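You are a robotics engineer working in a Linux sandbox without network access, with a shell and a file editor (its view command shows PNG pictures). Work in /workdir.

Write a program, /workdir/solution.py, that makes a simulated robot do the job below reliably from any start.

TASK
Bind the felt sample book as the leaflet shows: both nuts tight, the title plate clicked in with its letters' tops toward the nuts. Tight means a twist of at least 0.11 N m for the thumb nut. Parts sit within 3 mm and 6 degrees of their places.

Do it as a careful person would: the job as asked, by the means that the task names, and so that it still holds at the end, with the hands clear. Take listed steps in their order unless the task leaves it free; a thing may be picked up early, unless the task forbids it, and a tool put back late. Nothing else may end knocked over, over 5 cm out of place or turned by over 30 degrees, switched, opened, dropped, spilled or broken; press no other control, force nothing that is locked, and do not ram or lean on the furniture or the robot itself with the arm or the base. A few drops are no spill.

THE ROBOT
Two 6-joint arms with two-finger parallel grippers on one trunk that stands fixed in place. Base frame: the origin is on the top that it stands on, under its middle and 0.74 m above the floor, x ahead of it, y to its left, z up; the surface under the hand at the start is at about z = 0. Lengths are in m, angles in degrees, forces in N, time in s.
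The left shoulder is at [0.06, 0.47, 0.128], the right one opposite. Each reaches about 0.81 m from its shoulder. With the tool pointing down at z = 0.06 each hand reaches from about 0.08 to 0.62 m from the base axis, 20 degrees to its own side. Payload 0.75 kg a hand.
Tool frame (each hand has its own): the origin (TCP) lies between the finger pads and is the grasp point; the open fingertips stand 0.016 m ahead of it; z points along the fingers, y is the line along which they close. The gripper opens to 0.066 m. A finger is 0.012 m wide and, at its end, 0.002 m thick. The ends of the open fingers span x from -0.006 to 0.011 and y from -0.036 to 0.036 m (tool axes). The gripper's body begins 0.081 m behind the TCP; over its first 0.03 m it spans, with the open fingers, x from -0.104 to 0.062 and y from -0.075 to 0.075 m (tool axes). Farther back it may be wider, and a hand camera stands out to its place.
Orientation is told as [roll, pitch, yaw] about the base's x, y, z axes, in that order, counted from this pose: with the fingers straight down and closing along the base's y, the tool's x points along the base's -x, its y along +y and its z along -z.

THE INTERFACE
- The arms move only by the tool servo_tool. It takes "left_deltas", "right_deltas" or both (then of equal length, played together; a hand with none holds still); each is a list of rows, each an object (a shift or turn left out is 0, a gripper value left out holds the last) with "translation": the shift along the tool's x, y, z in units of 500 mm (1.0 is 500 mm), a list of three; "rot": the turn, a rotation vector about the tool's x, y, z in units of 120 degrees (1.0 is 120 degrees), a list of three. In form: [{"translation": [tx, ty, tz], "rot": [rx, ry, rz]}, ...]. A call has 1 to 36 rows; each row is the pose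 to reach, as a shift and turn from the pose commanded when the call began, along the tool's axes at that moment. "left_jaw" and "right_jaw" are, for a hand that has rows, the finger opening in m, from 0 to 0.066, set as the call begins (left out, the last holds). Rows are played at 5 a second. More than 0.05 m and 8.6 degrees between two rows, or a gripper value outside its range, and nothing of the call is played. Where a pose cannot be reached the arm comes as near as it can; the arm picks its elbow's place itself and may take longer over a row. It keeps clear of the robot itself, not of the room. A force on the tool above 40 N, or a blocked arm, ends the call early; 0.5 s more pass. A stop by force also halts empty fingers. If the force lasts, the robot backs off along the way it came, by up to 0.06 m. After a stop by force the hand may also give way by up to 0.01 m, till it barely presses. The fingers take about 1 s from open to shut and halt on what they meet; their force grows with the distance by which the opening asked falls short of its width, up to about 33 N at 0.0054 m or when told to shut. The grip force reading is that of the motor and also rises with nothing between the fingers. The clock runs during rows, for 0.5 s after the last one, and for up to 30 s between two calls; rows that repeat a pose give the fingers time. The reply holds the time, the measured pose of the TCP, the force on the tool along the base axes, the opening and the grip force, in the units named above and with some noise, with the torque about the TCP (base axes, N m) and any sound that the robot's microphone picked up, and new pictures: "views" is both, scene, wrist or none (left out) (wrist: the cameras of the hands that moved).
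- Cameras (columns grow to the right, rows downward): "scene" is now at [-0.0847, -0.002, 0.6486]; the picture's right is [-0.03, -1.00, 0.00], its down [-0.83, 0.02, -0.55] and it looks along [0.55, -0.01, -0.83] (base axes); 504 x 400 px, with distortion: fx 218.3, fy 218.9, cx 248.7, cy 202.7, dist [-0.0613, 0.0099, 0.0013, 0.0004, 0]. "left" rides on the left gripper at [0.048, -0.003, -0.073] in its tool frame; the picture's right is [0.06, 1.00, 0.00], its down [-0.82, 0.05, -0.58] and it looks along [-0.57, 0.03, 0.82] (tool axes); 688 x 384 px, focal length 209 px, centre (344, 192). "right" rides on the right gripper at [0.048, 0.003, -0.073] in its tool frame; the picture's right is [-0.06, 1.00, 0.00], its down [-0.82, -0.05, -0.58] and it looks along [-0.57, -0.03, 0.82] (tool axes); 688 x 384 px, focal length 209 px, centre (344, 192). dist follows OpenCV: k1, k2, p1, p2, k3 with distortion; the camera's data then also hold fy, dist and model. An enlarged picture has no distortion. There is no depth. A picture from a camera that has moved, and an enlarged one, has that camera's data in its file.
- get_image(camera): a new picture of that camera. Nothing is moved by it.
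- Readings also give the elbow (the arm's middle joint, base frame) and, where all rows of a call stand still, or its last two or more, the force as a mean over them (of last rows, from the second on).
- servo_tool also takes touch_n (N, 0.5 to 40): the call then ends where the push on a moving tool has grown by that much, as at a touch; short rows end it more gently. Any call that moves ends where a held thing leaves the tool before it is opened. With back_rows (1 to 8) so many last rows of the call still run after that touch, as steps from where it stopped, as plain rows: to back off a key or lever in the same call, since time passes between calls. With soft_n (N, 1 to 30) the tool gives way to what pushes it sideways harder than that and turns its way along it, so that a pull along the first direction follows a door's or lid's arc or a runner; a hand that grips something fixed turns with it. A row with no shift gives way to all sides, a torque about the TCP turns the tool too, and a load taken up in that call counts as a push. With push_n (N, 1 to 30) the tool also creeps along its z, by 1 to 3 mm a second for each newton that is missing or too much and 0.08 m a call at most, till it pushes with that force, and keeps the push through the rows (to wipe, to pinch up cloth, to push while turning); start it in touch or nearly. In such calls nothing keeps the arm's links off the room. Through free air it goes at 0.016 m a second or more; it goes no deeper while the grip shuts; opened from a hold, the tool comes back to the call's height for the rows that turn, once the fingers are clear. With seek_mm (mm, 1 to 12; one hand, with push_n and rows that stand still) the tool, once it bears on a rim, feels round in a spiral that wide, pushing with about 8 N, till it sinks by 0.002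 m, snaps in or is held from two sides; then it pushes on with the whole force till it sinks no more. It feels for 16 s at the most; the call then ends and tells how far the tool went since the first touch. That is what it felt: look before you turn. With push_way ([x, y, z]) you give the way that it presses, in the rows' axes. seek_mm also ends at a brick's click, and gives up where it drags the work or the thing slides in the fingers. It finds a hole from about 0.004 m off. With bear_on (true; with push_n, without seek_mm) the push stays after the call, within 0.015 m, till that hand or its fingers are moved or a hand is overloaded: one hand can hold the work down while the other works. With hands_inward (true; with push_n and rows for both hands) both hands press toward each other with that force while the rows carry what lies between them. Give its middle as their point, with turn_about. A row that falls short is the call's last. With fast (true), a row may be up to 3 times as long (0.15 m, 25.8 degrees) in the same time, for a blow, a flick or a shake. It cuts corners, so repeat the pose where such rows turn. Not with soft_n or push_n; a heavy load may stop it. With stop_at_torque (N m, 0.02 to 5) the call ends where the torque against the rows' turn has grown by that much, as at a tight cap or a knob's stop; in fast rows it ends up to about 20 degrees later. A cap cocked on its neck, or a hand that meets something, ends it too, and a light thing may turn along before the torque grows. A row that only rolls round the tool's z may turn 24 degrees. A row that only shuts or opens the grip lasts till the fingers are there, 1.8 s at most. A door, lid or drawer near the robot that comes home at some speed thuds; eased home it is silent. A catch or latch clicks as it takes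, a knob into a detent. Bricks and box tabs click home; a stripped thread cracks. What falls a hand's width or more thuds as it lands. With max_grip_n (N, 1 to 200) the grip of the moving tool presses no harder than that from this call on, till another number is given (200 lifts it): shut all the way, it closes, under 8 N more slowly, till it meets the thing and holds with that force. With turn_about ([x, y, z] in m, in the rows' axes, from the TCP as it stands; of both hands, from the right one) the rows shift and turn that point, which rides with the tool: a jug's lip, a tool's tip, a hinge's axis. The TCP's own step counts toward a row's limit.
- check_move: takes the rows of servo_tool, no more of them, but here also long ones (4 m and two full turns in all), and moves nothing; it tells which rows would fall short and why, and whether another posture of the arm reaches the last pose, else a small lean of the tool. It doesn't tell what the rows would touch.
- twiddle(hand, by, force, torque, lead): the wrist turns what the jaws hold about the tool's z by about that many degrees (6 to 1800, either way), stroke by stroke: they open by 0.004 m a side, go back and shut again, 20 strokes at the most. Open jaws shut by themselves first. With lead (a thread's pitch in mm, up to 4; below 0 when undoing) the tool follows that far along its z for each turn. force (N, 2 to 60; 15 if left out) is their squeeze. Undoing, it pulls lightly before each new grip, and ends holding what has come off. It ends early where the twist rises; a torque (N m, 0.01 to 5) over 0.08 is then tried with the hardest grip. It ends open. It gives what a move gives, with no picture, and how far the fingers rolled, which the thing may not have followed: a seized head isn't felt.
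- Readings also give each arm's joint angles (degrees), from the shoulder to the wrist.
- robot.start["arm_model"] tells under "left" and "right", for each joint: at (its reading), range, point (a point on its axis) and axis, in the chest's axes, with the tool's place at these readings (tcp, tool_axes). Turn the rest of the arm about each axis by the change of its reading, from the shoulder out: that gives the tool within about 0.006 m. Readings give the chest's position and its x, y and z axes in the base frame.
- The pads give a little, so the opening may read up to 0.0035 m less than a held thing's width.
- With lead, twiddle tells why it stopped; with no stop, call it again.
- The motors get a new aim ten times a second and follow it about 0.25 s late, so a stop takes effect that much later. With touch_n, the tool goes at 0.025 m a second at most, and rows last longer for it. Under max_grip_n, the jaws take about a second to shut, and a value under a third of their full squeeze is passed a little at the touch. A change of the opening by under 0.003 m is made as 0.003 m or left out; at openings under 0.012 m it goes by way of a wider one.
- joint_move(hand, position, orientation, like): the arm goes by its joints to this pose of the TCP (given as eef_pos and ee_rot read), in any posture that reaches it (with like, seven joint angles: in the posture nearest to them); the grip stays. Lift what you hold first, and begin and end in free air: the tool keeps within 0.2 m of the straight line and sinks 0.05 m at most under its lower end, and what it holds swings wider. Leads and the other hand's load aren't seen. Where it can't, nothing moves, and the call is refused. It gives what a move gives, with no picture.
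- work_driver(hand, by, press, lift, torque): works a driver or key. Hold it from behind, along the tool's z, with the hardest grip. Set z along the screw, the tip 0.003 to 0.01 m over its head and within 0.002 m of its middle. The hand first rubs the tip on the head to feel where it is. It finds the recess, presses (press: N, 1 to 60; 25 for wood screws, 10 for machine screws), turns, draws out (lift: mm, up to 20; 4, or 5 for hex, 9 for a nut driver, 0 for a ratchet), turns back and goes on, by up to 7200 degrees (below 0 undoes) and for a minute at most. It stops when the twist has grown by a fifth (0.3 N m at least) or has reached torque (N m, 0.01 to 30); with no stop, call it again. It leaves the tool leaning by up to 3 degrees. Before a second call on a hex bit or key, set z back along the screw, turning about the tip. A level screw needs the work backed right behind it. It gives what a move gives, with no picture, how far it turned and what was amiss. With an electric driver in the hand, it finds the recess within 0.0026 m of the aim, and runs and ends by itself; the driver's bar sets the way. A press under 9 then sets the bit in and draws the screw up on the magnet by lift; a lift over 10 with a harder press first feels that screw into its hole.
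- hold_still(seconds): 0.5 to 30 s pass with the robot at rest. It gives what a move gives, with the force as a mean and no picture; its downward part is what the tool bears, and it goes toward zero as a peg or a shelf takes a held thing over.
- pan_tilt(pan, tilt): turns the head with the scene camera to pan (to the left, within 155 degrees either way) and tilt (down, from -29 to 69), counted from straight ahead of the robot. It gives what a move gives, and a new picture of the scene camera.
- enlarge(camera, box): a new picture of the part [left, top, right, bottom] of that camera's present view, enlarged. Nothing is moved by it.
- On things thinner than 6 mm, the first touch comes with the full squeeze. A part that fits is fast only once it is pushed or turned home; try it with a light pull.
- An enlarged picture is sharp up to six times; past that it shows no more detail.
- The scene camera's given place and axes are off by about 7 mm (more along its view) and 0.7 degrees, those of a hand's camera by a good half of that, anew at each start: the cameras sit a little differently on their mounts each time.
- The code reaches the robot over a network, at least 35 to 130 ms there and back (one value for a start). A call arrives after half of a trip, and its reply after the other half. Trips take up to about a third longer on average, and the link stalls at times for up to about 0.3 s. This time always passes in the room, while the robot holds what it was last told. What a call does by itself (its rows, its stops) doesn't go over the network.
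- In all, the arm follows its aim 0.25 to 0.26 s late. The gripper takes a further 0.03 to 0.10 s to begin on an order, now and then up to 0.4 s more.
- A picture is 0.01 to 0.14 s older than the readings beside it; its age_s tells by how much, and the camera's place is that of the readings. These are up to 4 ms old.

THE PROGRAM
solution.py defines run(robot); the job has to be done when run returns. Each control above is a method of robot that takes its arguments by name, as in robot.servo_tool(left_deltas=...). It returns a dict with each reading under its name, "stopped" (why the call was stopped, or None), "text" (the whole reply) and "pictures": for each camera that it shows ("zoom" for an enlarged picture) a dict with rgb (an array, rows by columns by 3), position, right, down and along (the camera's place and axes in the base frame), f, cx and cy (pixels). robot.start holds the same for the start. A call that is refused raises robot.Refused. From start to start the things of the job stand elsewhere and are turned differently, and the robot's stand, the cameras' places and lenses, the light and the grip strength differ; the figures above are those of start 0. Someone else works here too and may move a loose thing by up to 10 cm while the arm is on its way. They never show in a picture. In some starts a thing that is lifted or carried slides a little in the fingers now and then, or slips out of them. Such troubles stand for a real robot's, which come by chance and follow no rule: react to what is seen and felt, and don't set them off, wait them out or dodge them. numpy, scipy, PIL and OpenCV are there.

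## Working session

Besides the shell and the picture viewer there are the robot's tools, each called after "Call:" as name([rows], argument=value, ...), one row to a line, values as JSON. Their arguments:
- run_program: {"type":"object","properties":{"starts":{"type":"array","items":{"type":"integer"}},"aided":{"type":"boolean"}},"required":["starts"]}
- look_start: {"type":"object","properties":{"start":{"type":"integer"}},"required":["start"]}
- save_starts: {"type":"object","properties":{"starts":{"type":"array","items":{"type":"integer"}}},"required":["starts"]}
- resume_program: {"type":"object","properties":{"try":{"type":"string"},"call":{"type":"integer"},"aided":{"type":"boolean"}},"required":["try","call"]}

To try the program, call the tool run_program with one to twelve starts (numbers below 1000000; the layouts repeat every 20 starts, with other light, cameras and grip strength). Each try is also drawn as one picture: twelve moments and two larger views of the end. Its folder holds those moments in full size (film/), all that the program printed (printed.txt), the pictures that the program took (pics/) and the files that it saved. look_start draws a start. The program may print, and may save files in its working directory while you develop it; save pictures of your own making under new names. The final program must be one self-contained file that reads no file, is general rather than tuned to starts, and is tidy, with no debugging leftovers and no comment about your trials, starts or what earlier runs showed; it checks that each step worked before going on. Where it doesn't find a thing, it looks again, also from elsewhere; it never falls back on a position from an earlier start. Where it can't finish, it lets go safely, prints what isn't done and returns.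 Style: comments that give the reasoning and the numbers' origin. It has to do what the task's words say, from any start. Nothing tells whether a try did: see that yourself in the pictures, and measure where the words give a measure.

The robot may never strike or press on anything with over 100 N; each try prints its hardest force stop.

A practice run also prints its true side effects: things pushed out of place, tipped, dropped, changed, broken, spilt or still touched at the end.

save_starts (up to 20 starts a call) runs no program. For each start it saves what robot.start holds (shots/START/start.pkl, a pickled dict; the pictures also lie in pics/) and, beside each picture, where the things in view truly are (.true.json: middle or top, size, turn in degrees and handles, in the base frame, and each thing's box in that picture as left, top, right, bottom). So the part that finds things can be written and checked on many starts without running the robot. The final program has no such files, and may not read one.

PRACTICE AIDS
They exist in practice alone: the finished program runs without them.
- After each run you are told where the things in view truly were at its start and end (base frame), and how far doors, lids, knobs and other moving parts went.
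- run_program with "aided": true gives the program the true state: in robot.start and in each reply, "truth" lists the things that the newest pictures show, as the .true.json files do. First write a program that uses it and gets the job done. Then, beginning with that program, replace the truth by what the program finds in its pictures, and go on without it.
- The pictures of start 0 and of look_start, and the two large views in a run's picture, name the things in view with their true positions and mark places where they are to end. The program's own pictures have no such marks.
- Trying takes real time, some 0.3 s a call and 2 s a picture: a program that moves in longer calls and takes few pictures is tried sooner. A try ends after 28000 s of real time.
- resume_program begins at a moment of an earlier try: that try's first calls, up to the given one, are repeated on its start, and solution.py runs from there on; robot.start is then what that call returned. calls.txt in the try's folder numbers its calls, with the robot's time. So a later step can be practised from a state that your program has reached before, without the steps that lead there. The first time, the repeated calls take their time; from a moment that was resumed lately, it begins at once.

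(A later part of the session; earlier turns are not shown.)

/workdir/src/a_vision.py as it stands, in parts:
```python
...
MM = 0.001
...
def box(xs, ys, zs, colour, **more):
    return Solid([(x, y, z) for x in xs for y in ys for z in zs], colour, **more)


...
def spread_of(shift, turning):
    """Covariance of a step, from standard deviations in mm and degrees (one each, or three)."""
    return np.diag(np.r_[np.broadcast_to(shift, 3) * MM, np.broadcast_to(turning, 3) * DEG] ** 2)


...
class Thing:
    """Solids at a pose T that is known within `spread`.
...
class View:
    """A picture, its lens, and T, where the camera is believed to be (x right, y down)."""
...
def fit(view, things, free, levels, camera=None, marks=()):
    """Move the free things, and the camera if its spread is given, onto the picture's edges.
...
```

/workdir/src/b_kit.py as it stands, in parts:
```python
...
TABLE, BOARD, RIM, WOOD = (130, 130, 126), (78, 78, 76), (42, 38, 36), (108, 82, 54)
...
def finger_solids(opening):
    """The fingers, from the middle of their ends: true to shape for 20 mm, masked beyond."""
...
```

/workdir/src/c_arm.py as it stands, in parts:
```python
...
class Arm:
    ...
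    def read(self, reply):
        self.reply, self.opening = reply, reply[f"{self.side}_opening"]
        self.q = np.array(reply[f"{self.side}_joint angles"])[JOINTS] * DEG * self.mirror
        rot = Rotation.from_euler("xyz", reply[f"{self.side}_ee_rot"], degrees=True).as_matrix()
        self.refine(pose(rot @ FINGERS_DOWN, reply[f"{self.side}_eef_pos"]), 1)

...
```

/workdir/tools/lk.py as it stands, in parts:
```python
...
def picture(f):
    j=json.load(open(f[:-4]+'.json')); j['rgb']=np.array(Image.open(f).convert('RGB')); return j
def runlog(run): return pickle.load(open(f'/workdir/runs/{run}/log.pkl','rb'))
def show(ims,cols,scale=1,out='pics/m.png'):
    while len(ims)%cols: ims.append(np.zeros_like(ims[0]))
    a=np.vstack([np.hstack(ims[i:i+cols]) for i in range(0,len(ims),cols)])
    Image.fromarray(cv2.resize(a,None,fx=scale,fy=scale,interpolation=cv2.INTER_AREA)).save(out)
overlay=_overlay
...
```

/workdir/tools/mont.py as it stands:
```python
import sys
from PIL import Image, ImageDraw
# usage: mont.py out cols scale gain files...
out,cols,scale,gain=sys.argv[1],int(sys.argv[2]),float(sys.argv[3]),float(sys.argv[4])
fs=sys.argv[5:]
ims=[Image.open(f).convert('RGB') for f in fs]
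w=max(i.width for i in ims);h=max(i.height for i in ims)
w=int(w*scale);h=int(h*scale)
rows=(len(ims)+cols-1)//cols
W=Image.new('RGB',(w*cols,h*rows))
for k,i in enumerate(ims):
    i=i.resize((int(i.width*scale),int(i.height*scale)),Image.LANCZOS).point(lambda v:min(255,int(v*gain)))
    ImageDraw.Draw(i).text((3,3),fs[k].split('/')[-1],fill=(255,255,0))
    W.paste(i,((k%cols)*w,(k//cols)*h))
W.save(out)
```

Call:
run_program(starts=[10,4,1,2])

```text
start 10: the program ran to its end; ended at 958 s after 685 calls; force stops 0; side effects: none; picture: runs/033_start10/film.png
truly, at the start (base frame, m): green sample leaf middle [0.275, 0.214, 0.022], turned -90.0 degrees; spacer strip middle [0.275, 0.375, 0.022], turned -90.0 degrees; blue sample leaf middle [0.455, -0.136, 0.022], turned -90.0 degrees; spacer strip middle [0.365, 0.375, 0.022], turned -90.0 degrees; red sample leaf middle [0.455, 0.214, 0.022], turned -90.0 degrees; spacer strip middle [0.455, 0.375, 0.022], turned -90.0 degrees; yellow sample leaf middle [0.275, -0.136, 0.022], turned -90.0 degrees; spacer strip middle [0.275, -0.295, 0.022], turned -90.0 degrees; pink sample leaf middle [0.365, 0.214, 0.022], turned -90.0 degrees; spacer strip middle [0.365, -0.295, 0.022], turned -90.0 degrees; front cover middle [0.365, -0.131, 0.023], turned -90.0 degrees; thumb nut middle [0.524, -0.004, 0.011], turned 2.0 degrees; thumb nut middle [0.397, 0.106, 0.019], turned 5.0 degrees; title plate middle [0.465, 0.04, 0.023], turned -90.0 degrees; back cover middle [0.305, 0.04, 0.033], turned -90.0 degrees; sample book kit board middle [0.365, 0.04, 0.01], turned -90.0 degrees
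truly, at the end (base frame, m): green sample leaf middle [0.301, 0.04, 0.022], turned -94.0 degrees; blue sample leaf middle [0.301, 0.04, 0.027], turned -94.0 degrees; red sample leaf middle [0.303, 0.04, 0.032], turned -94.0 degrees; yellow sample leaf middle [0.302, 0.04, 0.036], turned -94.0 degrees; pink sample leaf middle [0.302, 0.04, 0.041], turned -94.0 degrees; front cover middle [0.303, 0.046, 0.046], turned -93.0 degrees; thumb nut middle [0.524, -0.004, 0.01], turned 1.0 degrees; thumb nut middle [0.324, 0.08, 0.058], turned 98.0 degrees; title plate middle [0.465, 0.04, 0.023], turned -90.0 degrees; back cover middle [0.302, 0.041, 0.036], turned -94.0 degrees; sample book kit board middle [0.365, 0.04, 0.01], turned -90.0 degrees
0, 35), (29, 38), (18, 32)] [521.52 -14.69  17.88]
  look 90 call 650 right blur 4.9 met 0.96 of 277 back cover:0/0
  ways [(34, 144), (31, 34), (30, 37)] [520.15 -12.51  17.45]
thumb nut: no grip reaches it
  look 91 call 653 right blur 1.6 met 0.98 of 171 back cover:1/1
  candidate [517.9  -17.76  20.  ] 4.7758636
  look 92 call 655 right blur 4.2 met 0.92 of 249 back cover:0/0
  ways [(27, 143), (26, 39), (25, 141), (22, 36), (18, 35), (16, 138), (14, 47), (13, 44)] [517.77 -15.86  22.18]
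  look 93 call 657 right blur 3.8 met 0.97 of 325 back cover:0/0
  ways [(45, 142), (39, 141), (37, 38), (35, 39), (26, 39), (24, 35)] [516.23 -17.48  21.74]
  look 94 call 659 right blur 4.5 met 0.46 of 167 back cover:0/0
  ways [(38, 37), (37, 37), (30, 37), (27, 142), (24, 141)] [529.63 -13.8    6.57]
  look 95 call 661 right blur 4.8 met 0.96 of 265 back cover:0/0
  ways [(45, 38), (35, 38), (32, 39)] [527.42 -12.43   5.32]
thumb nut: no grip reaches it
  look 96 call 664 right blur 1.5 met 0.99 of 166 back cover:0/0
  candidate [519.17 -17.68  20.  ] 4.703766
  look 97 call 666 right blur 4.1 met 0.93 of 235 back cover:0/0
  ways [(21, 34), (19, 141), (19, 142), (18, 39), (18, 36), (16, 43), (15, 128), (14, 133)] [528.79 -12.47   6.03]
  look 98 call 668 right blur 3.8 met 0.97 of 327 back cover:0/0
  ways [(47, 143), (36, 143), (33, 33), (33, 38), (29, 38)] [516.76 -17.06  21.36]
  look 99 call 670 right blur 4.4 met 0.48 of 168 back cover:0/0
  ways [(39, 37), (38, 34), (31, 142), (22, 143)] [529.86 -13.57   6.44]
  look 100 call 672 right blur 4.6 met 0.95 of 262 back cover:0/0
  ways [(49, 38), (48, 36), (28, 145)] [527.61 -11.39   5.2 ]
thumb nut: no grip reaches it
  look 101 call 675 right blur 1.5 met 0.99 of 167 back cover:0/0
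  candidate [519.36 -16.64  20.  ] 4.9350824
  look 102 call 677 right blur 4.0 met 0.93 of 233 back cover:0/0
  ways [(21, 38), (18, 39), (18, 144), (13, 49), (12, 143), (11, 179), (11, 130), (9, 36)] [529.49 -12.56   6.06]
  look 103 call 679 right blur 3.8 met 0.98 of 326 back cover:0/0
  ways [(39, 143), (31, 39), (29, 38), (24, 40), (23, 142)] [515.9  -17.99  22.47]
  look 104 call 681 right blur 4.4 met 0.50 of 177 back cover:0/0
  ways [(37, 36), (36, 37), (35, 145), (16, 144)] [529.77 -14.66   6.2 ]
  look 105 call 683 right blur 4.6 met 0.95 of 260 back cover:0/0
  ways [(44, 145), (39, 37), (38, 37)] [520.56 -12.53  17.1 ]
thumb nut: no grip reaches it
Not finished: the thumb nut could not be put in place.
real 736 cpu 80

start 4: the program ran to its end; ended at 991 s after 776 calls; force stops 0; side effects: none; picture: runs/033_start4/film.png
truly, at the start (base frame, m): green sample leaf middle [0.275, 0.214, 0.022], turned -90.0 degrees; spacer strip middle [0.275, 0.375, 0.022], turned -90.0 degrees; blue sample leaf middle [0.455, -0.136, 0.022], turned -90.0 degrees; spacer strip middle [0.365, 0.375, 0.022], turned -90.0 degrees; red sample leaf middle [0.455, 0.214, 0.022], turned -90.0 degrees; spacer strip middle [0.455, 0.375, 0.022], turned -90.0 degrees; yellow sample leaf middle [0.275, -0.136, 0.022], turned -90.0 degrees; spacer strip middle [0.275, -0.295, 0.022], turned -90.0 degrees; pink sample leaf middle [0.365, 0.214, 0.022], turned -90.0 degrees; spacer strip middle [0.365, -0.295, 0.022], turned -90.0 degrees; front cover middle [0.365, -0.131, 0.023], turned -90.0 degrees; thumb nut middle [0.503, 0.069, 0.019], turned 41.0 degrees; thumb nut middle [0.361, 0.05, 0.019], turned 50.0 degrees; title plate middle [0.465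, 0.04, 0.023], turned -90.0 degrees; back cover middle [0.305, 0.04, 0.033], turned -90.0 degrees; sample book kit board middle [0.365, 0.04, 0.01], turned -90.0 degrees
truly, at the end (base frame, m): green sample leaf middle [0.304, 0.038, 0.019], turned -90.0 degrees; blue sample leaf middle [0.304, 0.039, 0.024], turned -90.0 degrees; red sample leaf middle [0.304, 0.039, 0.029], turned -90.0 degrees; yellow sample leaf middle [0.305, 0.039, 0.034], turned -90.0 degrees; pink sample leaf middle [0.304, 0.039, 0.039], turned -90.0 degrees; front cover middle [0.304, 0.043, 0.044], turned -90.0 degrees; thumb nut middle [0.322, 0.0, 0.051], turned -45.0 degrees; thumb nut middle [0.323, 0.08, 0.051], turned -23.0 degrees; title plate middle [0.295, 0.043, 0.048], turned -91.0 degrees; back cover middle [0.304, 0.04, 0.033], turned -90.0 degrees; sample book kit board middle [0.365, 0.04, 0.01], turned -90.0 degrees
0159 [ 0.02  0.03  0.01  0.02  0.05  0.03  0.04 -0.01  0.03]
  look 94 call 698 right blur 0.4 met 0.83 of 384 back cover:29/49 thumb nut:26/42 thumb nut:24/32
   stroke nut -8.7 miss [-1.03  0.42 -1.51] 0.0157 [0.04 0.02 0.06 0.02 0.05 0.03 0.02 0.04 0.02]
  look 95 call 711 right blur 0.4 met 0.80 of 392 back cover:27/48 thumb nut:23/40 thumb nut:25/32
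   stroke nut -9.2 miss [1.04 0.44 0.63] 0.0159 [ 0.    0.02  0.04  0.   -0.01  0.    0.05  0.05  0.  ]
  look 96 call 724 right blur 0.4 met 0.84 of 384 back cover:33/49 thumb nut:27/41 thumb nut:24/32
   stroke nut -9.9 miss [-0.08  0.12  0.85] 0.0159 [ 0.03  0.06  0.07  0.01  0.04 -0.02  0.04  0.01  0.09]
  look 97 call 737 right blur 0.4 met 0.81 of 388 back cover:28/45 thumb nut:21/42 thumb nut:22/30
   stroke nut -10.5 miss [ 0.7   0.17 -1.05] 0.0159 [0.1  0.13 0.16 0.21 0.23]
  look 98 call 746 right blur 1.4 met 0.93 of 302 back cover:35/40 thumb nut:0/0 thumb nut:19/22
CHECKPOINT 746 thumb nut
== title plate
  look 99 call 749 left blur 4.1 met 0.93 of 295 back cover:0/0 thumb nut:0/0 thumb nut:0/0
  ink 0.41710427 1.1659988
  look 100 call 751 left blur 1.4 met 0.96 of 229 back cover:3/3 thumb nut:0/0 thumb nut:0/0
  shut 0.0189 [  -0.69   -2.04    3.65 1000.  ]
  look 101 call 758 left blur 1.4 met 0.92 of 326 back cover:0/0 title plate:42/44 thumb nut:28/41 thumb nut:0/0
   back moved [-0.04  0.33 -0.02 -0.02  0.   -0.09] grip [ 1.18 -0.66 -1.22 -0.14  1.47 -0.46]
   beside [-0.5   0.92 20.48  1.31  0.26  0.63] [-0.2, -0.2, -1.0]
   aligned [-0.04  0.43  3.27 -0.06  0.25 -0.11] [0.2, 0.5, -1.4]
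   engaged [ 0.21 -0.72  1.48 -0.23  0.4   0.16] [-1.5, 2.1, 0.8]
  look 102 call 762 left blur 0.9 met 0.89 of 334 back cover:0/0 title plate:24/38 thumb nut:30/49 thumb nut:0/0
   back moved [-0.3  -0.25 -0.02 -0.02  0.01  0.24] grip [ 1.53 -0.25 -0.1  -0.01 -5.08  0.25]
   seen [-0.43  0.71  1.37 -5.41  0.47 -0.25] [-1.5, 2.1, 0.8]
  look 103 call 765 left blur 1.2 met 0.90 of 475 back cover:0/0 thumb nut:35/54 thumb nut:3/6
  lies True 0.84 [-0.18  0.    0.57  0.02 -0.13 -0.17]
  press 6 [ 1.4   0.15 -0.36 -0.43 -0.04  0.31] [0.3, -0.9, 13.5] None
  press 10 [ 1.5   0.25 -0.66 -0.41 -0.03  0.31] [-0.4, 1.3, 15.7] None
  press 14 [ 1.49  0.79 -1.38 -0.2  -0.02  0.3 ] [-1.7, 3.4, 20.9] snap
  look 104 call 775 left blur 2.0 met 0.85 of 537 back cover:0/0 thumb nut:36/57 thumb nut:16/31
  lies True 0.83 [-0.2   0.    0.44  0.03 -0.16 -0.25]
CHECKPOINT 775 title plate
The book is bound.
real 1104 cpu 54

start 1: the program ran to its end; ended at 1275 s after 996 calls; force stops 0; side effects: none; picture: runs/033_start1/film.png
truly, at the start (base frame, m): green sample leaf middle [0.275, 0.164, 0.022], turned -90.0 degrees; spacer strip middle [0.275, 0.325, 0.022], turned -90.0 degrees; blue sample leaf middle [0.455, -0.186, 0.022], turned -90.0 degrees; spacer strip middle [0.365, 0.325, 0.022], turned -90.0 degrees; red sample leaf middle [0.455, 0.164, 0.022], turned -90.0 degrees; spacer strip middle [0.455, 0.325, 0.022], turned -90.0 degrees; yellow sample leaf middle [0.275, -0.186, 0.022], turned -90.0 degrees; spacer strip middle [0.275, -0.345, 0.022], turned -90.0 degrees; pink sample leaf middle [0.365, 0.164, 0.022], turned -90.0 degrees; spacer strip middle [0.365, -0.345, 0.022], turned -90.0 degrees; front cover middle [0.365, -0.181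, 0.023], turned -90.0 degrees; thumb nut middle [0.47, 0.05, 0.019], turned 125.0 degrees; thumb nut middle [0.456, -0.071, 0.019], turned 67.0 degrees; title plate middle [0.465, -0.01, 0.023], turned -90.0 degrees; back cover middle [0.305, -0.01, 0.033], turned -90.0 degrees; sample book kit board middle [0.365, -0.01, 0.01], turned -90.0 degrees
truly, at the end (base frame, m): green sample leaf middle [0.305, -0.011, 0.019], turned -91.0 degrees; blue sample leaf middle [0.305, -0.011, 0.024], turned -91.0 degrees; red sample leaf middle [0.305, -0.011, 0.029], turned -91.0 degrees; yellow sample leaf middle [0.305, -0.012, 0.034], turned -90.0 degrees; pink sample leaf middle [0.305, -0.011, 0.039], turned -91.0 degrees; front cover middle [0.305, -0.006, 0.044], turned -91.0 degrees; thumb nut middle [0.323, 0.03, 0.051], turned 49.0 degrees; thumb nut middle [0.322, -0.05, 0.051], turned 64.0 degrees; title plate middle [0.296, -0.006, 0.048], turned -91.0 degrees; back cover middle [0.305, -0.01, 0.033], turned -90.0 degrees; sample book kit board middle [0.365, -0.01, 0.01], turned -90.0 degrees
-0.03 -0.02  0.01  0.02  0.02  0.03  0.05]
  look 134 call 936 left blur 0.4 met 0.97 of 393 back cover:0/0 thumb nut:0/0 thumb nut:21/27
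   stroke nut -8.3 miss [ 0.61  0.71 -1.27] 0.016 [0.13 0.09 0.1  0.14 0.11 0.27 0.26]
  look 135 call 947 left blur 1.4 met 0.94 of 454 back cover:27/30 thumb nut:18/32 thumb nut:19/24
CHECKPOINT 947 thumb nut
== title plate
  look 136 call 950 right blur 4.0 met 0.90 of 302 back cover:0/0 thumb nut:0/0 thumb nut:0/0
  ink 0.42683804 1.2147045
  look 137 call 952 right blur 1.4 met 0.93 of 214 back cover:0/0 thumb nut:0/0 thumb nut:0/0
  shut 0.0189 [  -1.09    1.92    6.09 1000.  ]
  look 138 call 961 right blur 1.4 met 0.91 of 337 back cover:0/0 title plate:41/43 thumb nut:31/45 thumb nut:0/0
   back moved [ 0.08 -0.18 -0.01  0.01 -0.   -0.07] grip [-0.51  0.94 -0.49  0.37  0.64  0.6 ]
   beside [-1.14 -2.14 19.23 -0.85  0.02 -0.32] [-1.1, -1.7, -2.5]
   aligned [-0.24 -0.03  3.03 -0.08  0.17  0.3 ] [1.1, 1.3, -0.8]
   engaged [ 1.63 -0.39  0.13 -0.24  0.32 -0.08] [-0.6, -1.2, -0.7]
  look 139 call 976 right blur 0.9 met 0.82 of 345 back cover:0/0 title plate:45/51 thumb nut:30/58 thumb nut:0/0
   back moved [ 0.74  0.6  -0.03  0.03 -0.    0.3 ] grip [ 0.54 -0.42 -2.24 -0.45  1.   -0.36]
   seen [ 1.15 -2.46  2.45 -1.3   0.71  0.16] [-0.6, -1.2, -0.7]
  look 140 call 979 right blur 0.7 met 0.93 of 337 back cover:0/0 title plate:42/42 thumb nut:30/39 thumb nut:0/0
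   back moved [ 0.29 -0.07 -0.02  0.    0.    0.05] grip [-0.51  0.62  2.03  0.11 -1.18  0.29]
   beside [ 1.04  0.46 23.7   1.68 -0.42 -0.33] [-2.1, -2.2, -1.0]
   aligned [ 0.25  0.04  3.45 -0.06  0.21  0.15] [0.0, 2.0, -2.5]
   engaged [-0.15  0.01  0.59 -0.21  0.51  0.09] [2.2, 2.6, -0.3]
  look 141 call 983 right blur 0.7 met 0.83 of 356 back cover:0/0 title plate:38/46 thumb nut:33/58 thumb nut:0/0
   back moved [-0.55 -0.04 -0.01  0.01  0.01 -0.15] grip [-0.13  0.07  0.28  0.01 -0.99  0.15]
   seen [ 0.08 -0.51  0.55  0.75  0.65  0.12] [2.2, 2.6, -0.3]
  look 142 call 986 right blur 0.9 met 0.92 of 445 back cover:0/0 thumb nut:27/32 thumb nut:3/5
  lies False 0.88 [-0.08  0.03  0.09  0.   -0.02  0.17]
  press 6 [-0.44  0.61  0.15  0.79 -0.56  0.02] [0.4, 1.5, 13.7] None
  press 10 [-0.41  0.59 -1.06  0.8  -0.67  0.09] [2.6, 6.4, 19.1] snap
  look 143 call 995 right blur 2.0 met 0.96 of 556 back cover:0/0 thumb nut:41/53 thumb nut:25/30
  lies True 0.82 [ 0.1  -0.31  0.99  0.02  0.   -0.11]
CHECKPOINT 995 title plate
The book is bound.
real 1302 cpu 66

start 2: the program ran to its end; ended at 545 s after 410 calls; force stops 0; side effects: none; picture: runs/033_start2/film.png
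truly, at the start (base frame, m): green sample leaf middle [0.275, 0.164, 0.022], turned -90.0 degrees; spacer strip middle [0.275, 0.325, 0.022], turned -90.0 degrees; blue sample leaf middle [0.455, -0.186, 0.022], turned -90.0 degrees; spacer strip middle [0.365, 0.325, 0.022], turned -90.0 degrees; red sample leaf middle [0.455, 0.164, 0.022], turned -90.0 degrees; spacer strip middle [0.455, 0.325, 0.022], turned -90.0 degrees; yellow sample leaf middle [0.275, -0.186, 0.022], turned -90.0 degrees; spacer strip middle [0.275, -0.345, 0.022], turned -90.0 degrees; pink sample leaf middle [0.365, 0.164, 0.022], turned -90.0 degrees; spacer strip middle [0.365, -0.345, 0.022], turned -90.0 degrees; front cover middle [0.365, -0.181, 0.023], turned -90.0 degrees; thumb nut middle [0.388, -0.089, 0.019], turned 163.0 degrees; thumb nut middle [0.395, -0.013, 0.019], turned 69.0 degrees; title plate middle [0.465, -0.01, 0.023], turned -90.0 degrees; back cover middle [0.305, -0.01, 0.033], turned -90.0 degrees; sample book kit board middle [0.365, -0.01, 0.01], turned -90.0 degrees
truly, at the end (base frame, m): green sample leaf middle [0.305, -0.01, 0.019], turned -90.0 degrees; spacer strip middle [0.279, 0.328, 0.022], turned -89.0 degrees; blue sample leaf middle [0.455, -0.186, 0.022], turned -90.0 degrees; spacer strip middle [0.365, 0.326, 0.022], turned -90.0 degrees; red sample leaf middle [0.455, 0.164, 0.022], turned -90.0 degrees; spacer strip middle [0.455, 0.326, 0.022], turned -90.0 degrees; yellow sample leaf middle [0.275, -0.186, 0.022], turned -90.0 degrees; spacer strip middle [0.275, -0.344, 0.022], turned -90.0 degrees; pink sample leaf middle [0.365, 0.164, 0.022], turned -90.0 degrees; spacer strip middle [0.365, -0.344, 0.022], turned -90.0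 degrees; front cover middle [0.365, -0.18, 0.023], turned -90.0 degrees; thumb nut middle [0.388, -0.088, 0.019], turned 163.0 degrees; thumb nut middle [0.395, -0.012, 0.019], turned 69.0 degrees; title plate middle [0.465, -0.009, 0.023], turned -90.0 degrees; back cover middle [0.305, -0.01, 0.033], turned -90.0 degrees; sample book kit board middle [0.365, -0.009, 0.01], turned -90.0 degrees
look 52 call 351 left blur 1.5 met 0.88 of 429 back cover:9/9
  shut 0.0148 [   0.54   -1.82    0.61 1000.  ]
  look 53 call 357 left blur 2.0 met 0.92 of 530 back cover:80/97 spacer 1:99/118
   back moved [ 0.22  0.1   0.   -0.    0.01 -0.04] grip [-2.65  0.59  2.08  0.34 -0.88  0.  ]
   beside [-14.31  -2.01   5.25  -0.84   0.52  -0.11] [-1.1, 1.2, -0.5]
   aligned [ 0.29 -0.34  3.07 -0.2   0.56  0.29] [0.0, 0.8, -1.0]
   engaged [-0.11  0.04 -0.7   0.23  0.77 -0.1 ] [0.7, -1.3, 2.6]
  look 54 call 363 left blur 0.9 met 0.90 of 554 back cover:80/98 spacer 1:94/123
   back moved [-0.   -0.05 -0.01 -0.01 -0.01  0.05] grip [-1.2  -0.02  0.58  0.44 -0.01 -0.02]
   beside [-13.14   0.1    4.43   0.13   0.25  -0.09] [0.3, -1.3, -0.6]
   aligned [-0.16 -0.36  3.05 -0.14  0.6  -0.05] [1.8, -2.2, -0.8]
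   engaged [-0.32  0.2  -0.61  0.13  0.77  0.  ] [1.5, 0.2, 4.5]
  look 55 call 372 left blur 0.8 met 0.91 of 563 back cover:83/104 spacer 1:107/128
   back moved [-0.    0.05 -0.02 -0.01 -0.   -0.03] grip [ 0.23  0.01 -0.22  0.17  0.03  0.01]
   beside [-15.09   1.83   6.     0.17   0.14  -0.  ] [-1.0, 0.9, -1.2]
   aligned [-0.42  0.18  3.44  0.06 -0.01  0.08] [-0.2, -1.1, -0.5]
   engaged [ 0.62 -0.41 -0.6   0.15 -0.1   0.1 ] [1.8, -1.7, 3.9]
  look 56 call 381 left blur 0.6 met 0.91 of 558 back cover:86/101 spacer 1:99/126
   back moved [ 0.04  0.06 -0.02 -0.01 -0.   -0.03] grip [-0.29  0.01  0.16  0.07  0.09 -0.01]
   beside [-15.13   0.94   6.38   0.25   0.04  -0.  ] [-1.4, 1.7, -1.6]
   aligned [-0.1  -0.19  2.86 -0.1   0.33  0.09] [-2.6, 4.2, -1.8]
   engaged [ 0.51 -1.32 -0.73 -0.16  0.35  0.08] [1.0, -1.7, 3.1]
  look 57 call 387 left blur 0.7 met 0.90 of 563 back cover:83/101 spacer 1:95/124
   back moved [ 0.07 -0.03 -0.01 -0.01 -0.    0.05] grip [ 0.3  -0.03 -0.11  0.06  0.31  0.05]
   beside [-13.74   1.22   4.22   0.25   0.12  -0.19] [3.1, -5.0, 0.1]
   aligned [-0.36  0.22  3.25  0.08  0.16  0.07] [0.5, 0.2, -1.3]
   engaged [ 0.98 -0.19 -0.58  0.13  0.11  0.13] [0.4, 0.8, 1.4]
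  look 58 call 400 left blur 0.7 met 0.92 of 560 back cover:82/100 spacer 1:101/122
   back moved [-0.03 -0.07  0.    0.01 -0.   -0.08] grip [-0.06 -0.    0.13 -0.28  0.07  0.09]
   beside [-14.91   1.08   7.11   0.12  -0.58   0.02] [0.3, 0.5, -0.9]
   aligned [ 0.17  0.41  3.67  0.24 -0.03  0.32] [1.3, -2.6, 0.3]
   engaged [-0.1  -0.77 -0.9   0.14  0.12 -0.17] [1.8, -2.7, 3.5]
spacer 1: it does not go on
Not finished: the spacer 1 could not be put in place.
real 422 cpu 28
```

```bash
cd /workdir; head -90 runs/033_start2/printed.txt | cut -c1-150
```

```text
board [ 0.35 -0.01  0.  ] [0. 0. 0.] 0.60042
fingers 0.9125 [ 45.7   -3.79 -84.84]
fingers 0.44155844155844154 [ 44.93   8.52 -92.11]
  look 0 call 8 left blur 27.2 met 1.00 of 615 back cover:38/38
  look 1 call 10 left blur 3.5 met 0.99 of 609 back cover:48/52
  look 2 call 13 right blur 26.7 met 0.99 of 549 back cover:38/40
  look 3 call 15 right blur 3.5 met 0.99 of 571 back cover:41/41
== green leaf
  look 4 call 18 left blur 2.3 met 0.98 of 542 back cover:33/33
  shut 0.0507 [ -18.22   -2.04    0.72 1000.  ]
  look 5 call 24 left blur 2.7 met 0.89 of 527 back cover:5/5 green leaf:177/201
   back moved [ 0.05  0.05  0.   -0.    0.   -0.02] grip [-1.11 -0.18 -0.26  0.06 -0.07 -0.02]
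   beside [-14.08  -0.02   7.17  -0.09  -0.01   0.32] [-0.7, 1.2, -2.6]
   aligned [-0.32 -0.11  3.19  0.04  0.13  0.03] [-1.9, 3.1, -1.8]
   engaged [-0.35 -0.24 -5.46  0.62  0.29 -0.06] [-0.8, 2.9, -2.0]
  look 6 call 28 left blur 0.9 met 0.92 of 523 back cover:7/7 green leaf:194/214
   back moved [-0.02  0.35  0.   -0.01 -0.   -0.02] grip [-0.41  0.01  0.12  0.12 -0.33 -0.01]
   seen [-0.95  0.62 -5.73  0.39  0.44 -0.03] [-0.8, 2.9, -2.0]
   centred [-0.54 -0.25 -5.31  0.5   0.44 -0.2 ] [-1.6, 1.2, -1.6]
   ledge [ -0.04  -0.47 -13.2    0.99   0.49  -0.28] [-2.6, 2.8, -1.5]
   down [ -0.44  -0.49 -34.91  -0.02   0.07  -0.15] [-0.6, 2.3, -2.0]
  look 7 call 35 left blur 0.7 met 0.99 of 654 back cover:123/125
  lies True 0.98 [-0.38  0.39  0.12  0.09 -0.03 -0.01]
CHECKPOINT 35 green leaf
== spacer 1
  look 8 call 37 left blur 2.5 met 0.85 of 408 back cover:8/8
  shut 0.0148 [   0.13   -2.64    0.43 1000.  ]
  look 9 call 44 left blur 2.4 met 0.97 of 505 back cover:89/92 spacer 1:94/103
   back moved [ 0.1  -0.15  0.05 -0.01  0.05 -0.04] grip [-2.82  0.24  1.21  0.25  0.1   0.04]
   beside [-14.73  -0.95   6.5    0.22   0.26  -0.01] [-0.1, 0.5, 0.2]
   aligned [ 0.14 -0.38  3.29 -0.1   0.22 -0.16] [-1.4, 0.9, -0.9]
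   engaged [-0.24  0.61 -0.28  0.33  0.57  0.3 ] [0.4, 1.4, 1.0]
  look 10 call 51 left blur 0.8 met 0.97 of 520 back cover:95/99 spacer 1:100/113
   back moved [ 0.06 -0.09  0.04  0.    0.05  0.02] grip [-0.   -0.04 -0.09  0.17 -0.08  0.01]
   beside [-14.72   2.05   6.06   0.19   0.25  -0.14] [-1.5, 3.5, -1.5]
   aligned [ 0.2  -0.19  2.61  0.05  0.1  -0.13] [1.3, -1.4, -0.9]
   engaged [-0.06 -0.04 -0.32  0.28  0.35  0.25] [-0.3, -1.7, 3.4]
  look 11 call 65 left blur 0.6 met 0.94 of 532 back cover:93/101 spacer 1:98/120
   back moved [ 0.05 -0.08  0.03  0.01  0.06  0.  ] grip [-0.36  0.02  0.15  0.43  0.01 -0.03]
   beside [-14.83   1.9    3.96   0.41   0.46  -0.03] [-0.4, 0.7, -1.5]
   aligned [ 0.04 -0.2   3.45 -0.11  0.44 -0.07] [2.0, -4.2, 0.3]
   engaged [-0.07 -0.37  0.01  0.07  0.57  0.07] [0.0, -0.1, 1.6]
  look 12 call 71 left blur 0.6 met 0.93 of 536 back cover:94/97 spacer 1:96/125
   back moved [ 0.    0.05  0.02 -0.01  0.06 -0.01] grip [-0.51  0.02  0.33 -0.05  0.39  0.04]
   beside [-15.33   0.55   5.29   0.65   0.06   0.03] [4.7, -6.6, 0.9]
   aligned [-0.09  0.15  2.14  0.26 -0.1   0.03] [-0.4, 1.1, -0.4]
   engaged [-0.68 -0.2  -0.67  0.41  0.19  0.07] [-1.0, 1.1, 2.1]
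  look 13 call 77 left blur 0.7 met 0.96 of 534 back cover:96/100 spacer 1:101/118
   back moved [ 0.03 -0.25  0.02 -0.    0.03 -0.04] grip [ 0.79 -0.04 -0.33 -0.03 -0.36  0.06]
   beside [-14.37   0.99   7.84  -0.55  -0.16   0.24] [1.9, -3.0, -0.4]
   aligned [ 0.1  -0.44  3.44 -0.05  0.03  0.05] [-0.1, 1.8, -1.2]
   engaged [-0.61  0.5   0.05  0.52  0.34 -0.02] [-1.7, 2.7, 0.7]
  look 14 call 87 left blur 0.7 met 0.96 of 523 back cover:95/100 spacer 1:99/113
   back moved [-0.    0.   -0.   -0.01  0.02  0.02] grip [-0.08  0.01  0.02 -0.02 -0.28  0.02]
   beside [-16.08   1.51   6.92  -0.1    0.03  -0.18] [-2.5, 4.5, -1.6]
   aligned [ 0.01  0.24  1.95  0.21 -0.09 -0.15] [-1.0, 1.3, -0.8]
   engaged [ 0.19 -0.84 -2.08  0.38 -0.01 -0.18] [-2.5, 1.5, -1.2]
  look 15 call 92 left blur 1.0 met 0.95 of 522 back cover:50/53 spacer 1:108/125
   back moved [-0.09  0.3  -0.01 -0.01 -0.01 -0.16] grip [-1.   -0.09 -0.42 -0.46  1.08 -0.06]
   seen [-0.28 -0.93 -1.76  1.49 -0.47  0.17] [-2.5, 1.5, -1.2]
spacer 1: it does not go on
  look 16 call 101 left blur 1.9 met 0.95 of 427 back cover:0/0
  candidate [255.32 323.85  20.  ] 3.3682938
  look 17 call 103 left blur 1.7 met 0.90 of 322 back cover:0/0
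  ways [(89, 0), (87, 1), (86, 9), (84, 3), (82, 15), (80, 1), (79, 1), (75, 16)] [255.42 324.3   20.93]
  look 18 call 105 left blur 5.2 met 0.59 of 309 back cover:0/0
  ways [(114, 1), (112, 1), (109, 1), (108, 1), (105, 1), (105, 1), (104, 1), (101, 1)] [254.24 324.6   20.55]
  look 19 call 107 left blur 1.6 met 0.88 of 413 back cover:7/7
  shut 0.0148 [   0.58   -1.71    0.1  1000.  ]
  look 20 call 114 left blur 2.2 met 0.93 of 514 back cover:86/91 spacer 1:95/121
   back moved [ 0.16 -0.02  0.02 -0.01  0.04  0.14] grip [-2.69  0.64  2.14  0.78 -0.97  0.16]
   beside [-14.94  -1.39   4.84  -0.86   0.89  -0.37] [0.8, -0.4, -0.7]
   aligned [ 0.31  0.45  3.29 -0.01  0.18  0.26] [0.7, -1.3, 0.3]
   engaged [-0.15 -0.86 -2.52  0.12  0.31 -0.24] [-2.1, 2.5, -0.7]
  look 21 call 121 left blur 1.1 met 0.94 of 507 back cover:53/58 spacer 1:108/123
   back moved [-0.09  0.23 -0.01 -0.02 -0.03 -0.08] grip [-1.29 -0.15 -0.47  0.09  1.39 -0.17]
   seen [-0.78 -1.28 -2.03  1.55  0.42  0.05] [-2.1, 2.5, -0.7]
   centred [-0.76 -2.26 -3.42  0.77 -0.59  0.03] [1.3, -5.2, -1.0]
   ledge [-0.9  -2.56 -8.83  1.24 -0.44  0.25] [1.6, -5.0, 1.3]
  look 22 call 132 left blur 1.0 met 0.59 of 476 back cover:7/62 spacer 1:96/124
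   back moved [-0.33  0.34  0.   -0.   -0.    0.04] grip [-0.7  -0.16 -1.92 -0.37 -1.25 -0.29]
   centred [-0.31 -2.83 -5.41  0.49 -1.65  0.25] [2.9, -8.7, 2.4]
   ledge [ -0.48  -3.17 -11.     0.87  -1.42   0.21] [1.5, -7.4, 1.8]
  look 23 call 143 left blur 0.8 met 0.62 of 463 back cover:7/62 spacer 1:99/117
   back moved [-0.19  0.43  0.   -0.    0.01  0.24] grip [ 1.49 -0.22 -2.95 -0.39 -3.88 -0.62]
   centred [ 0.32 -0.73 -5.21 -1.22 -1.    0.18] [1.3, -5.3, 1.1]
   ledge [-0.35 -1.62 -8.93 -1.   -0.62  0.36] [-0.2, -4.3, 1.6]
  look 24 call 154 left blur 1.0 met 0.90 of 498 back cover:51/62 spacer 1:99/124
   back moved [-0.83 -0.01  0.03 -0.01  0.01 -1.04] grip [-2.43  0.15  0.76  0.6  -0.55  0.05]
   centred [ 0.84 -2.98 -5.76 -1.44 -0.41  0.45] [2.9, -6.6, 0.1]
```

```bash
cd /workdir; python tools/mont.py pics/m.png 2 1 1 runs/033_start2/look008.jpg runs/033_start2/look009.jpg runs/033_start2/look012.jpg runs/033_start2/look015.jpg runs/033_start2/look021.jpg runs/033_start2/look022.jpg
```

```text
(no output)
```

View /workdir/pics/m.png

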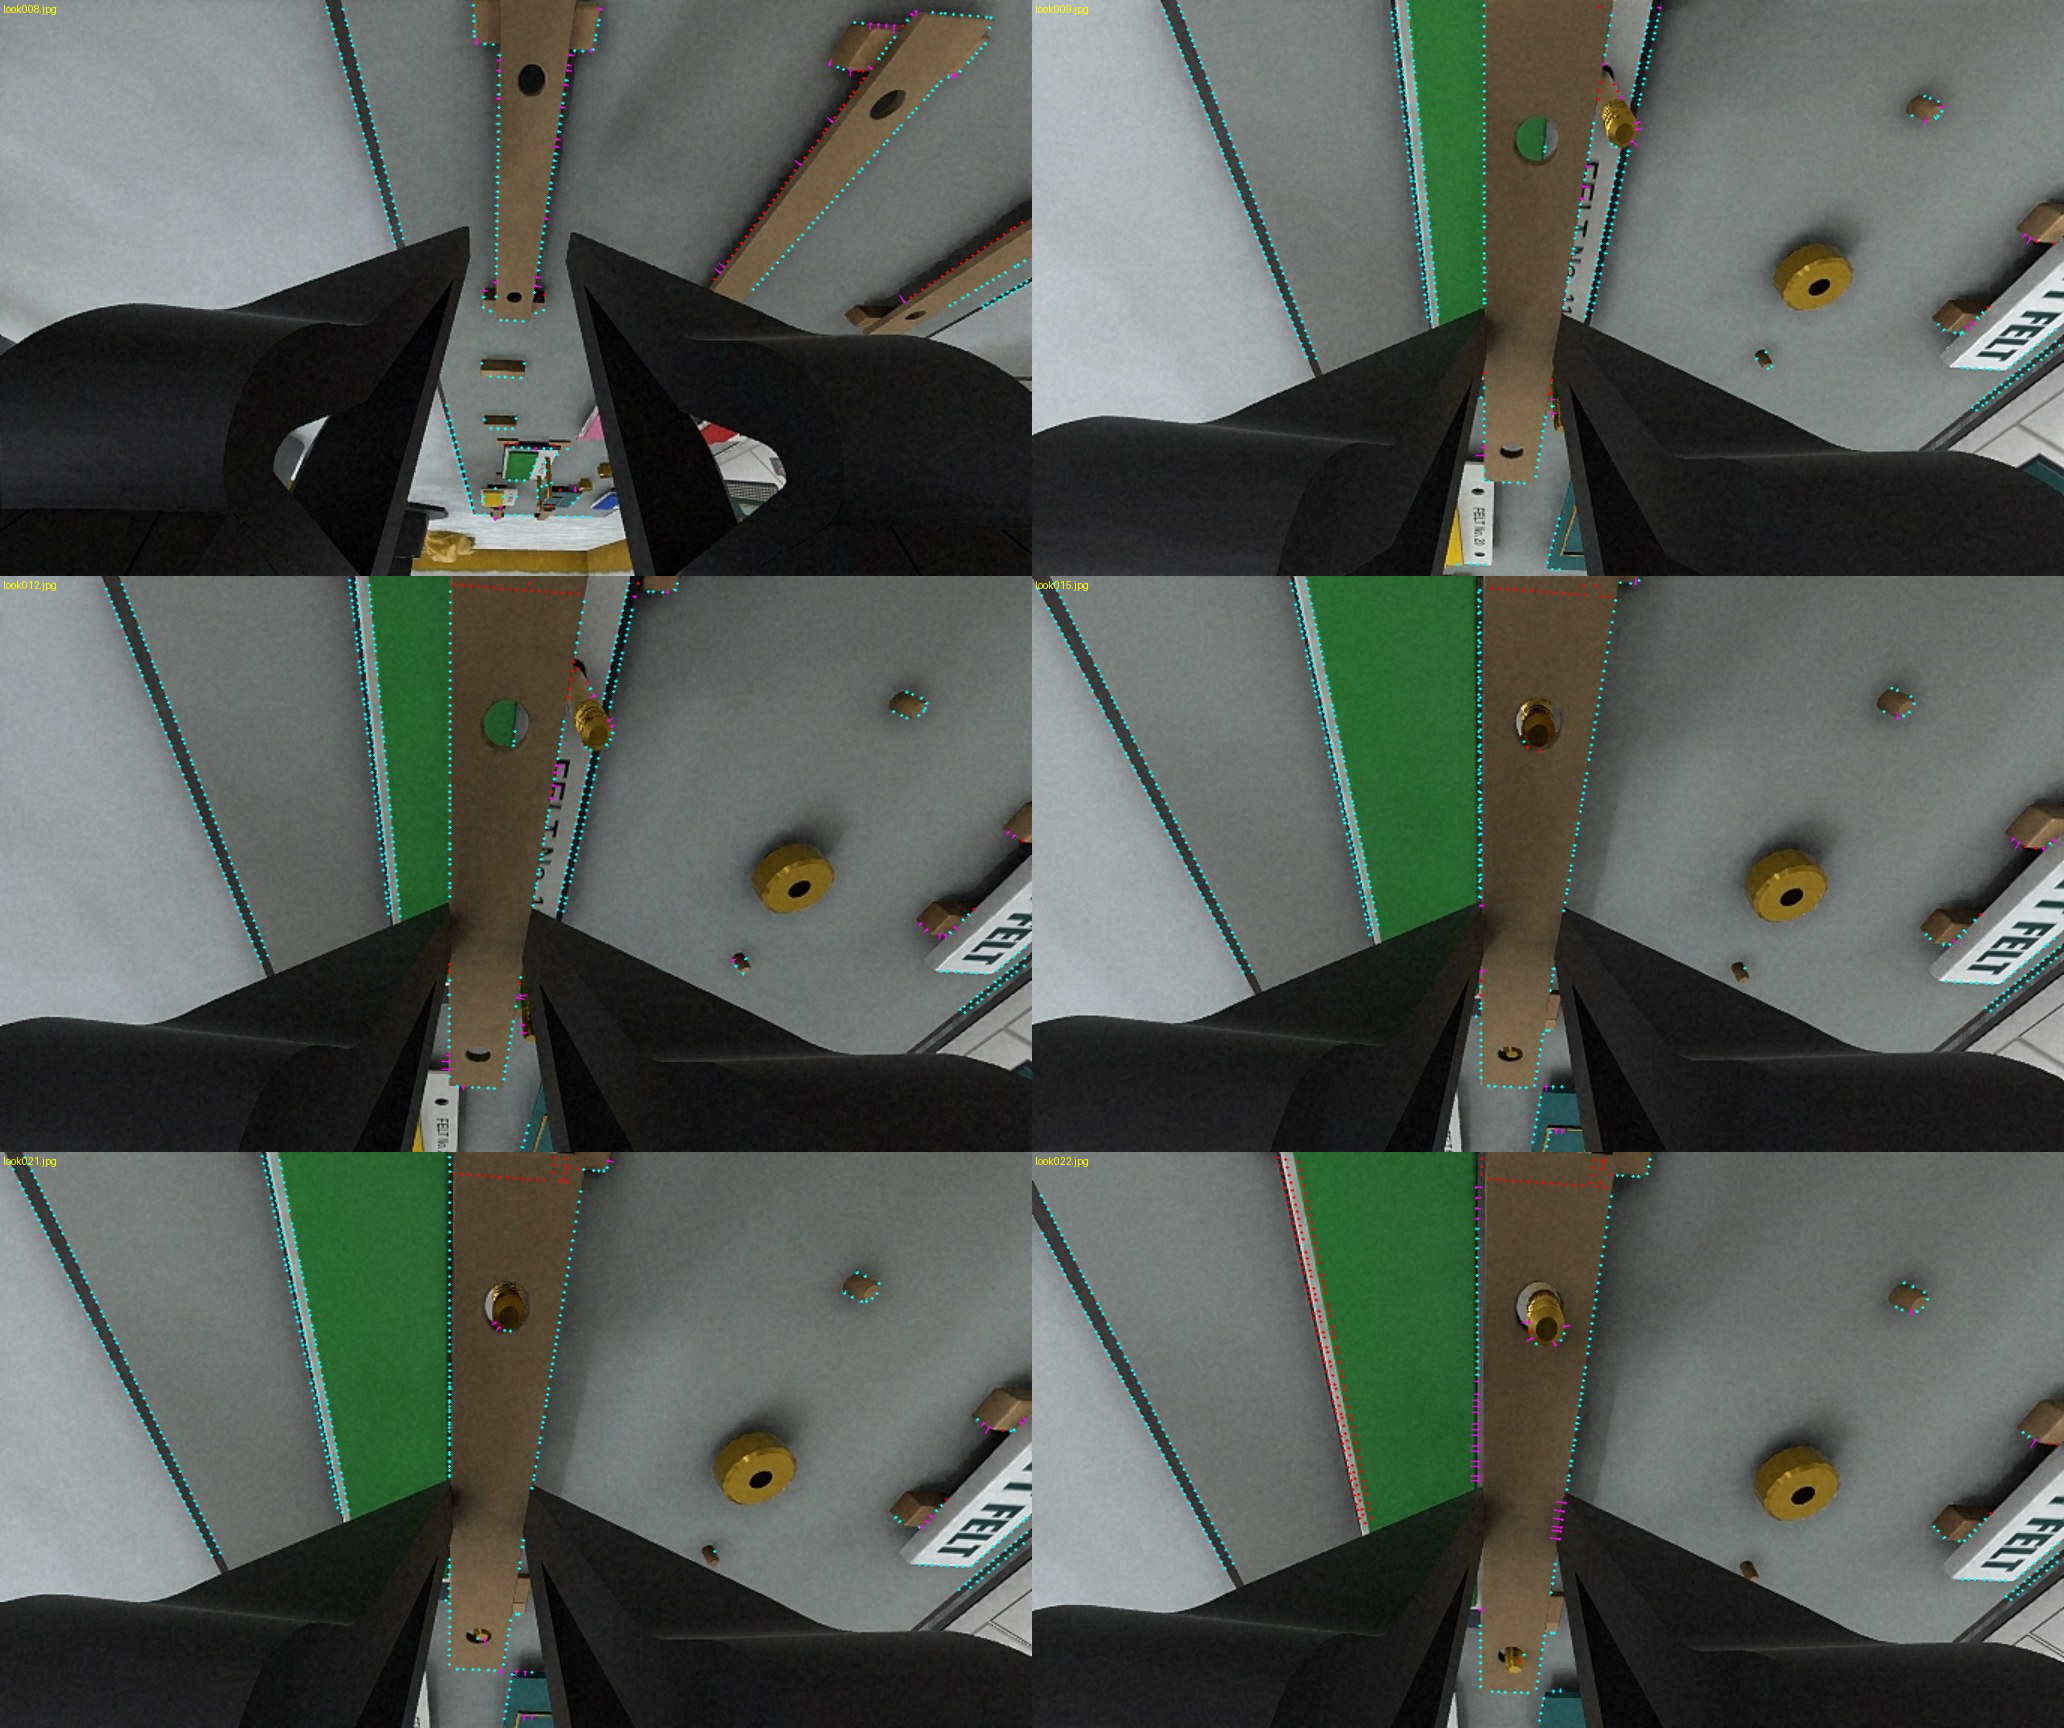

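```bash
cd /workdir; grep -h "^fingers" runs/*/printed.txt | sort | uniq; cat > /tmp/f1.py <<'EOF'
exec(open('/workdir/tools/lk.py').read())
ims=[]
for run in ('033_start2','033_start1','033_start4','033_start10'):
    fs=sorted(glob.glob(f'runs/{run}/pics/*zoom.png'))[:2]
    L=runlog(run)
    ops=[(r[1]['camera'],i) for i,r in enumerate(L['log']) if r[0]=='enlarge'][:2]
    for f,(side,i) in zip(fs,ops):
        opening=L['log'][i-1][2][side+'_opening']
        eye=[l['eye'] for l in L['looks'] if l['side']==side][0]
        view=View(picture(f),eye)
        fingers = Thing("fingers", finger_solids(opening), np.eye(4), spread_of(0.01, 0.01))
        behind = Thing("table", [box((-300, 300), (-300, 300), (100, 110), TABLE, edges=False)], np.eye(4))
        edges,_=fit(view,[fingers,behind],[fingers],[(1,3)])
        print(run,side,opening,edges.met.mean(),eye[:3,3]/MM)
        ims.append(overlay(view,edges,S=1))
show(ims,2)
EOF
python /tmp/f1.py
```

```text
fingers 0.44155844155844154 [ 44.93   8.52 -92.11]
fingers 0.7848101265822784 [ 47.27  -5.77 -91.6 ]
fingers 0.7974683544303798 [ 47.24  -5.82 -91.6 ]
fingers 0.7974683544303798 [ 47.25  -5.8  -91.59]
fingers 0.8354430379746836 [ 47.3   -5.83 -91.54]
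fingers 0.8846153846153846 [ 43.88   2.47 -92.01]
fingers 0.8846153846153846 [ 43.89   2.47 -92.02]
fingers 0.9090909090909091 [ 45.74  -5.12 -93.85]
fingers 0.9090909090909091 [ 45.74  -5.13 -93.85]
fingers 0.9125 [ 44.97   0.73 -83.43]
fingers 0.9125 [ 45.7   -3.79 -84.84]
fingers 0.925 [ 44.97   0.73 -83.43]
fingers 0.925 [ 44.98   0.72 -83.43]
fingers 0.9625 [ 45.     0.65 -83.4 ]
fingers 0.9743589743589743 [ 53.97  -5.03 -96.04]
fingers 0.9746835443037974 [ 48.56   2.02 -92.24]
fingers 0.975 [ 44.68   0.32 -84.69]
fingers 0.9871794871794872 [ 42.45   1.14 -88.54]
fingers 0.9875 [ 44.68   0.32 -84.69]
fingers rolled: 202.0
fingers rolled: 360.0
033_start2 left 0.0449 0.9125 [ 45.7   -3.79 -84.84]
033_start2 right 0.0449 0.7894736842105263 [ 44.93   8.52 -92.11]
033_start1 left 0.0451 0.975 [ 48.56   2.02 -92.24]
033_start1 right 0.0451 0.9871794871794872 [ 42.45   1.14 -88.54]
033_start4 left 0.045 0.9090909090909091 [ 45.74  -5.12 -93.85]
033_start4 right 0.045 0.8846153846153846 [ 43.88   2.47 -92.01]
033_start10 left 0.0449 0.9743589743589743 [ 53.97  -5.03 -96.04]
033_start10 right 0.0449 0.975 [ 44.68   0.32 -84.69]
```

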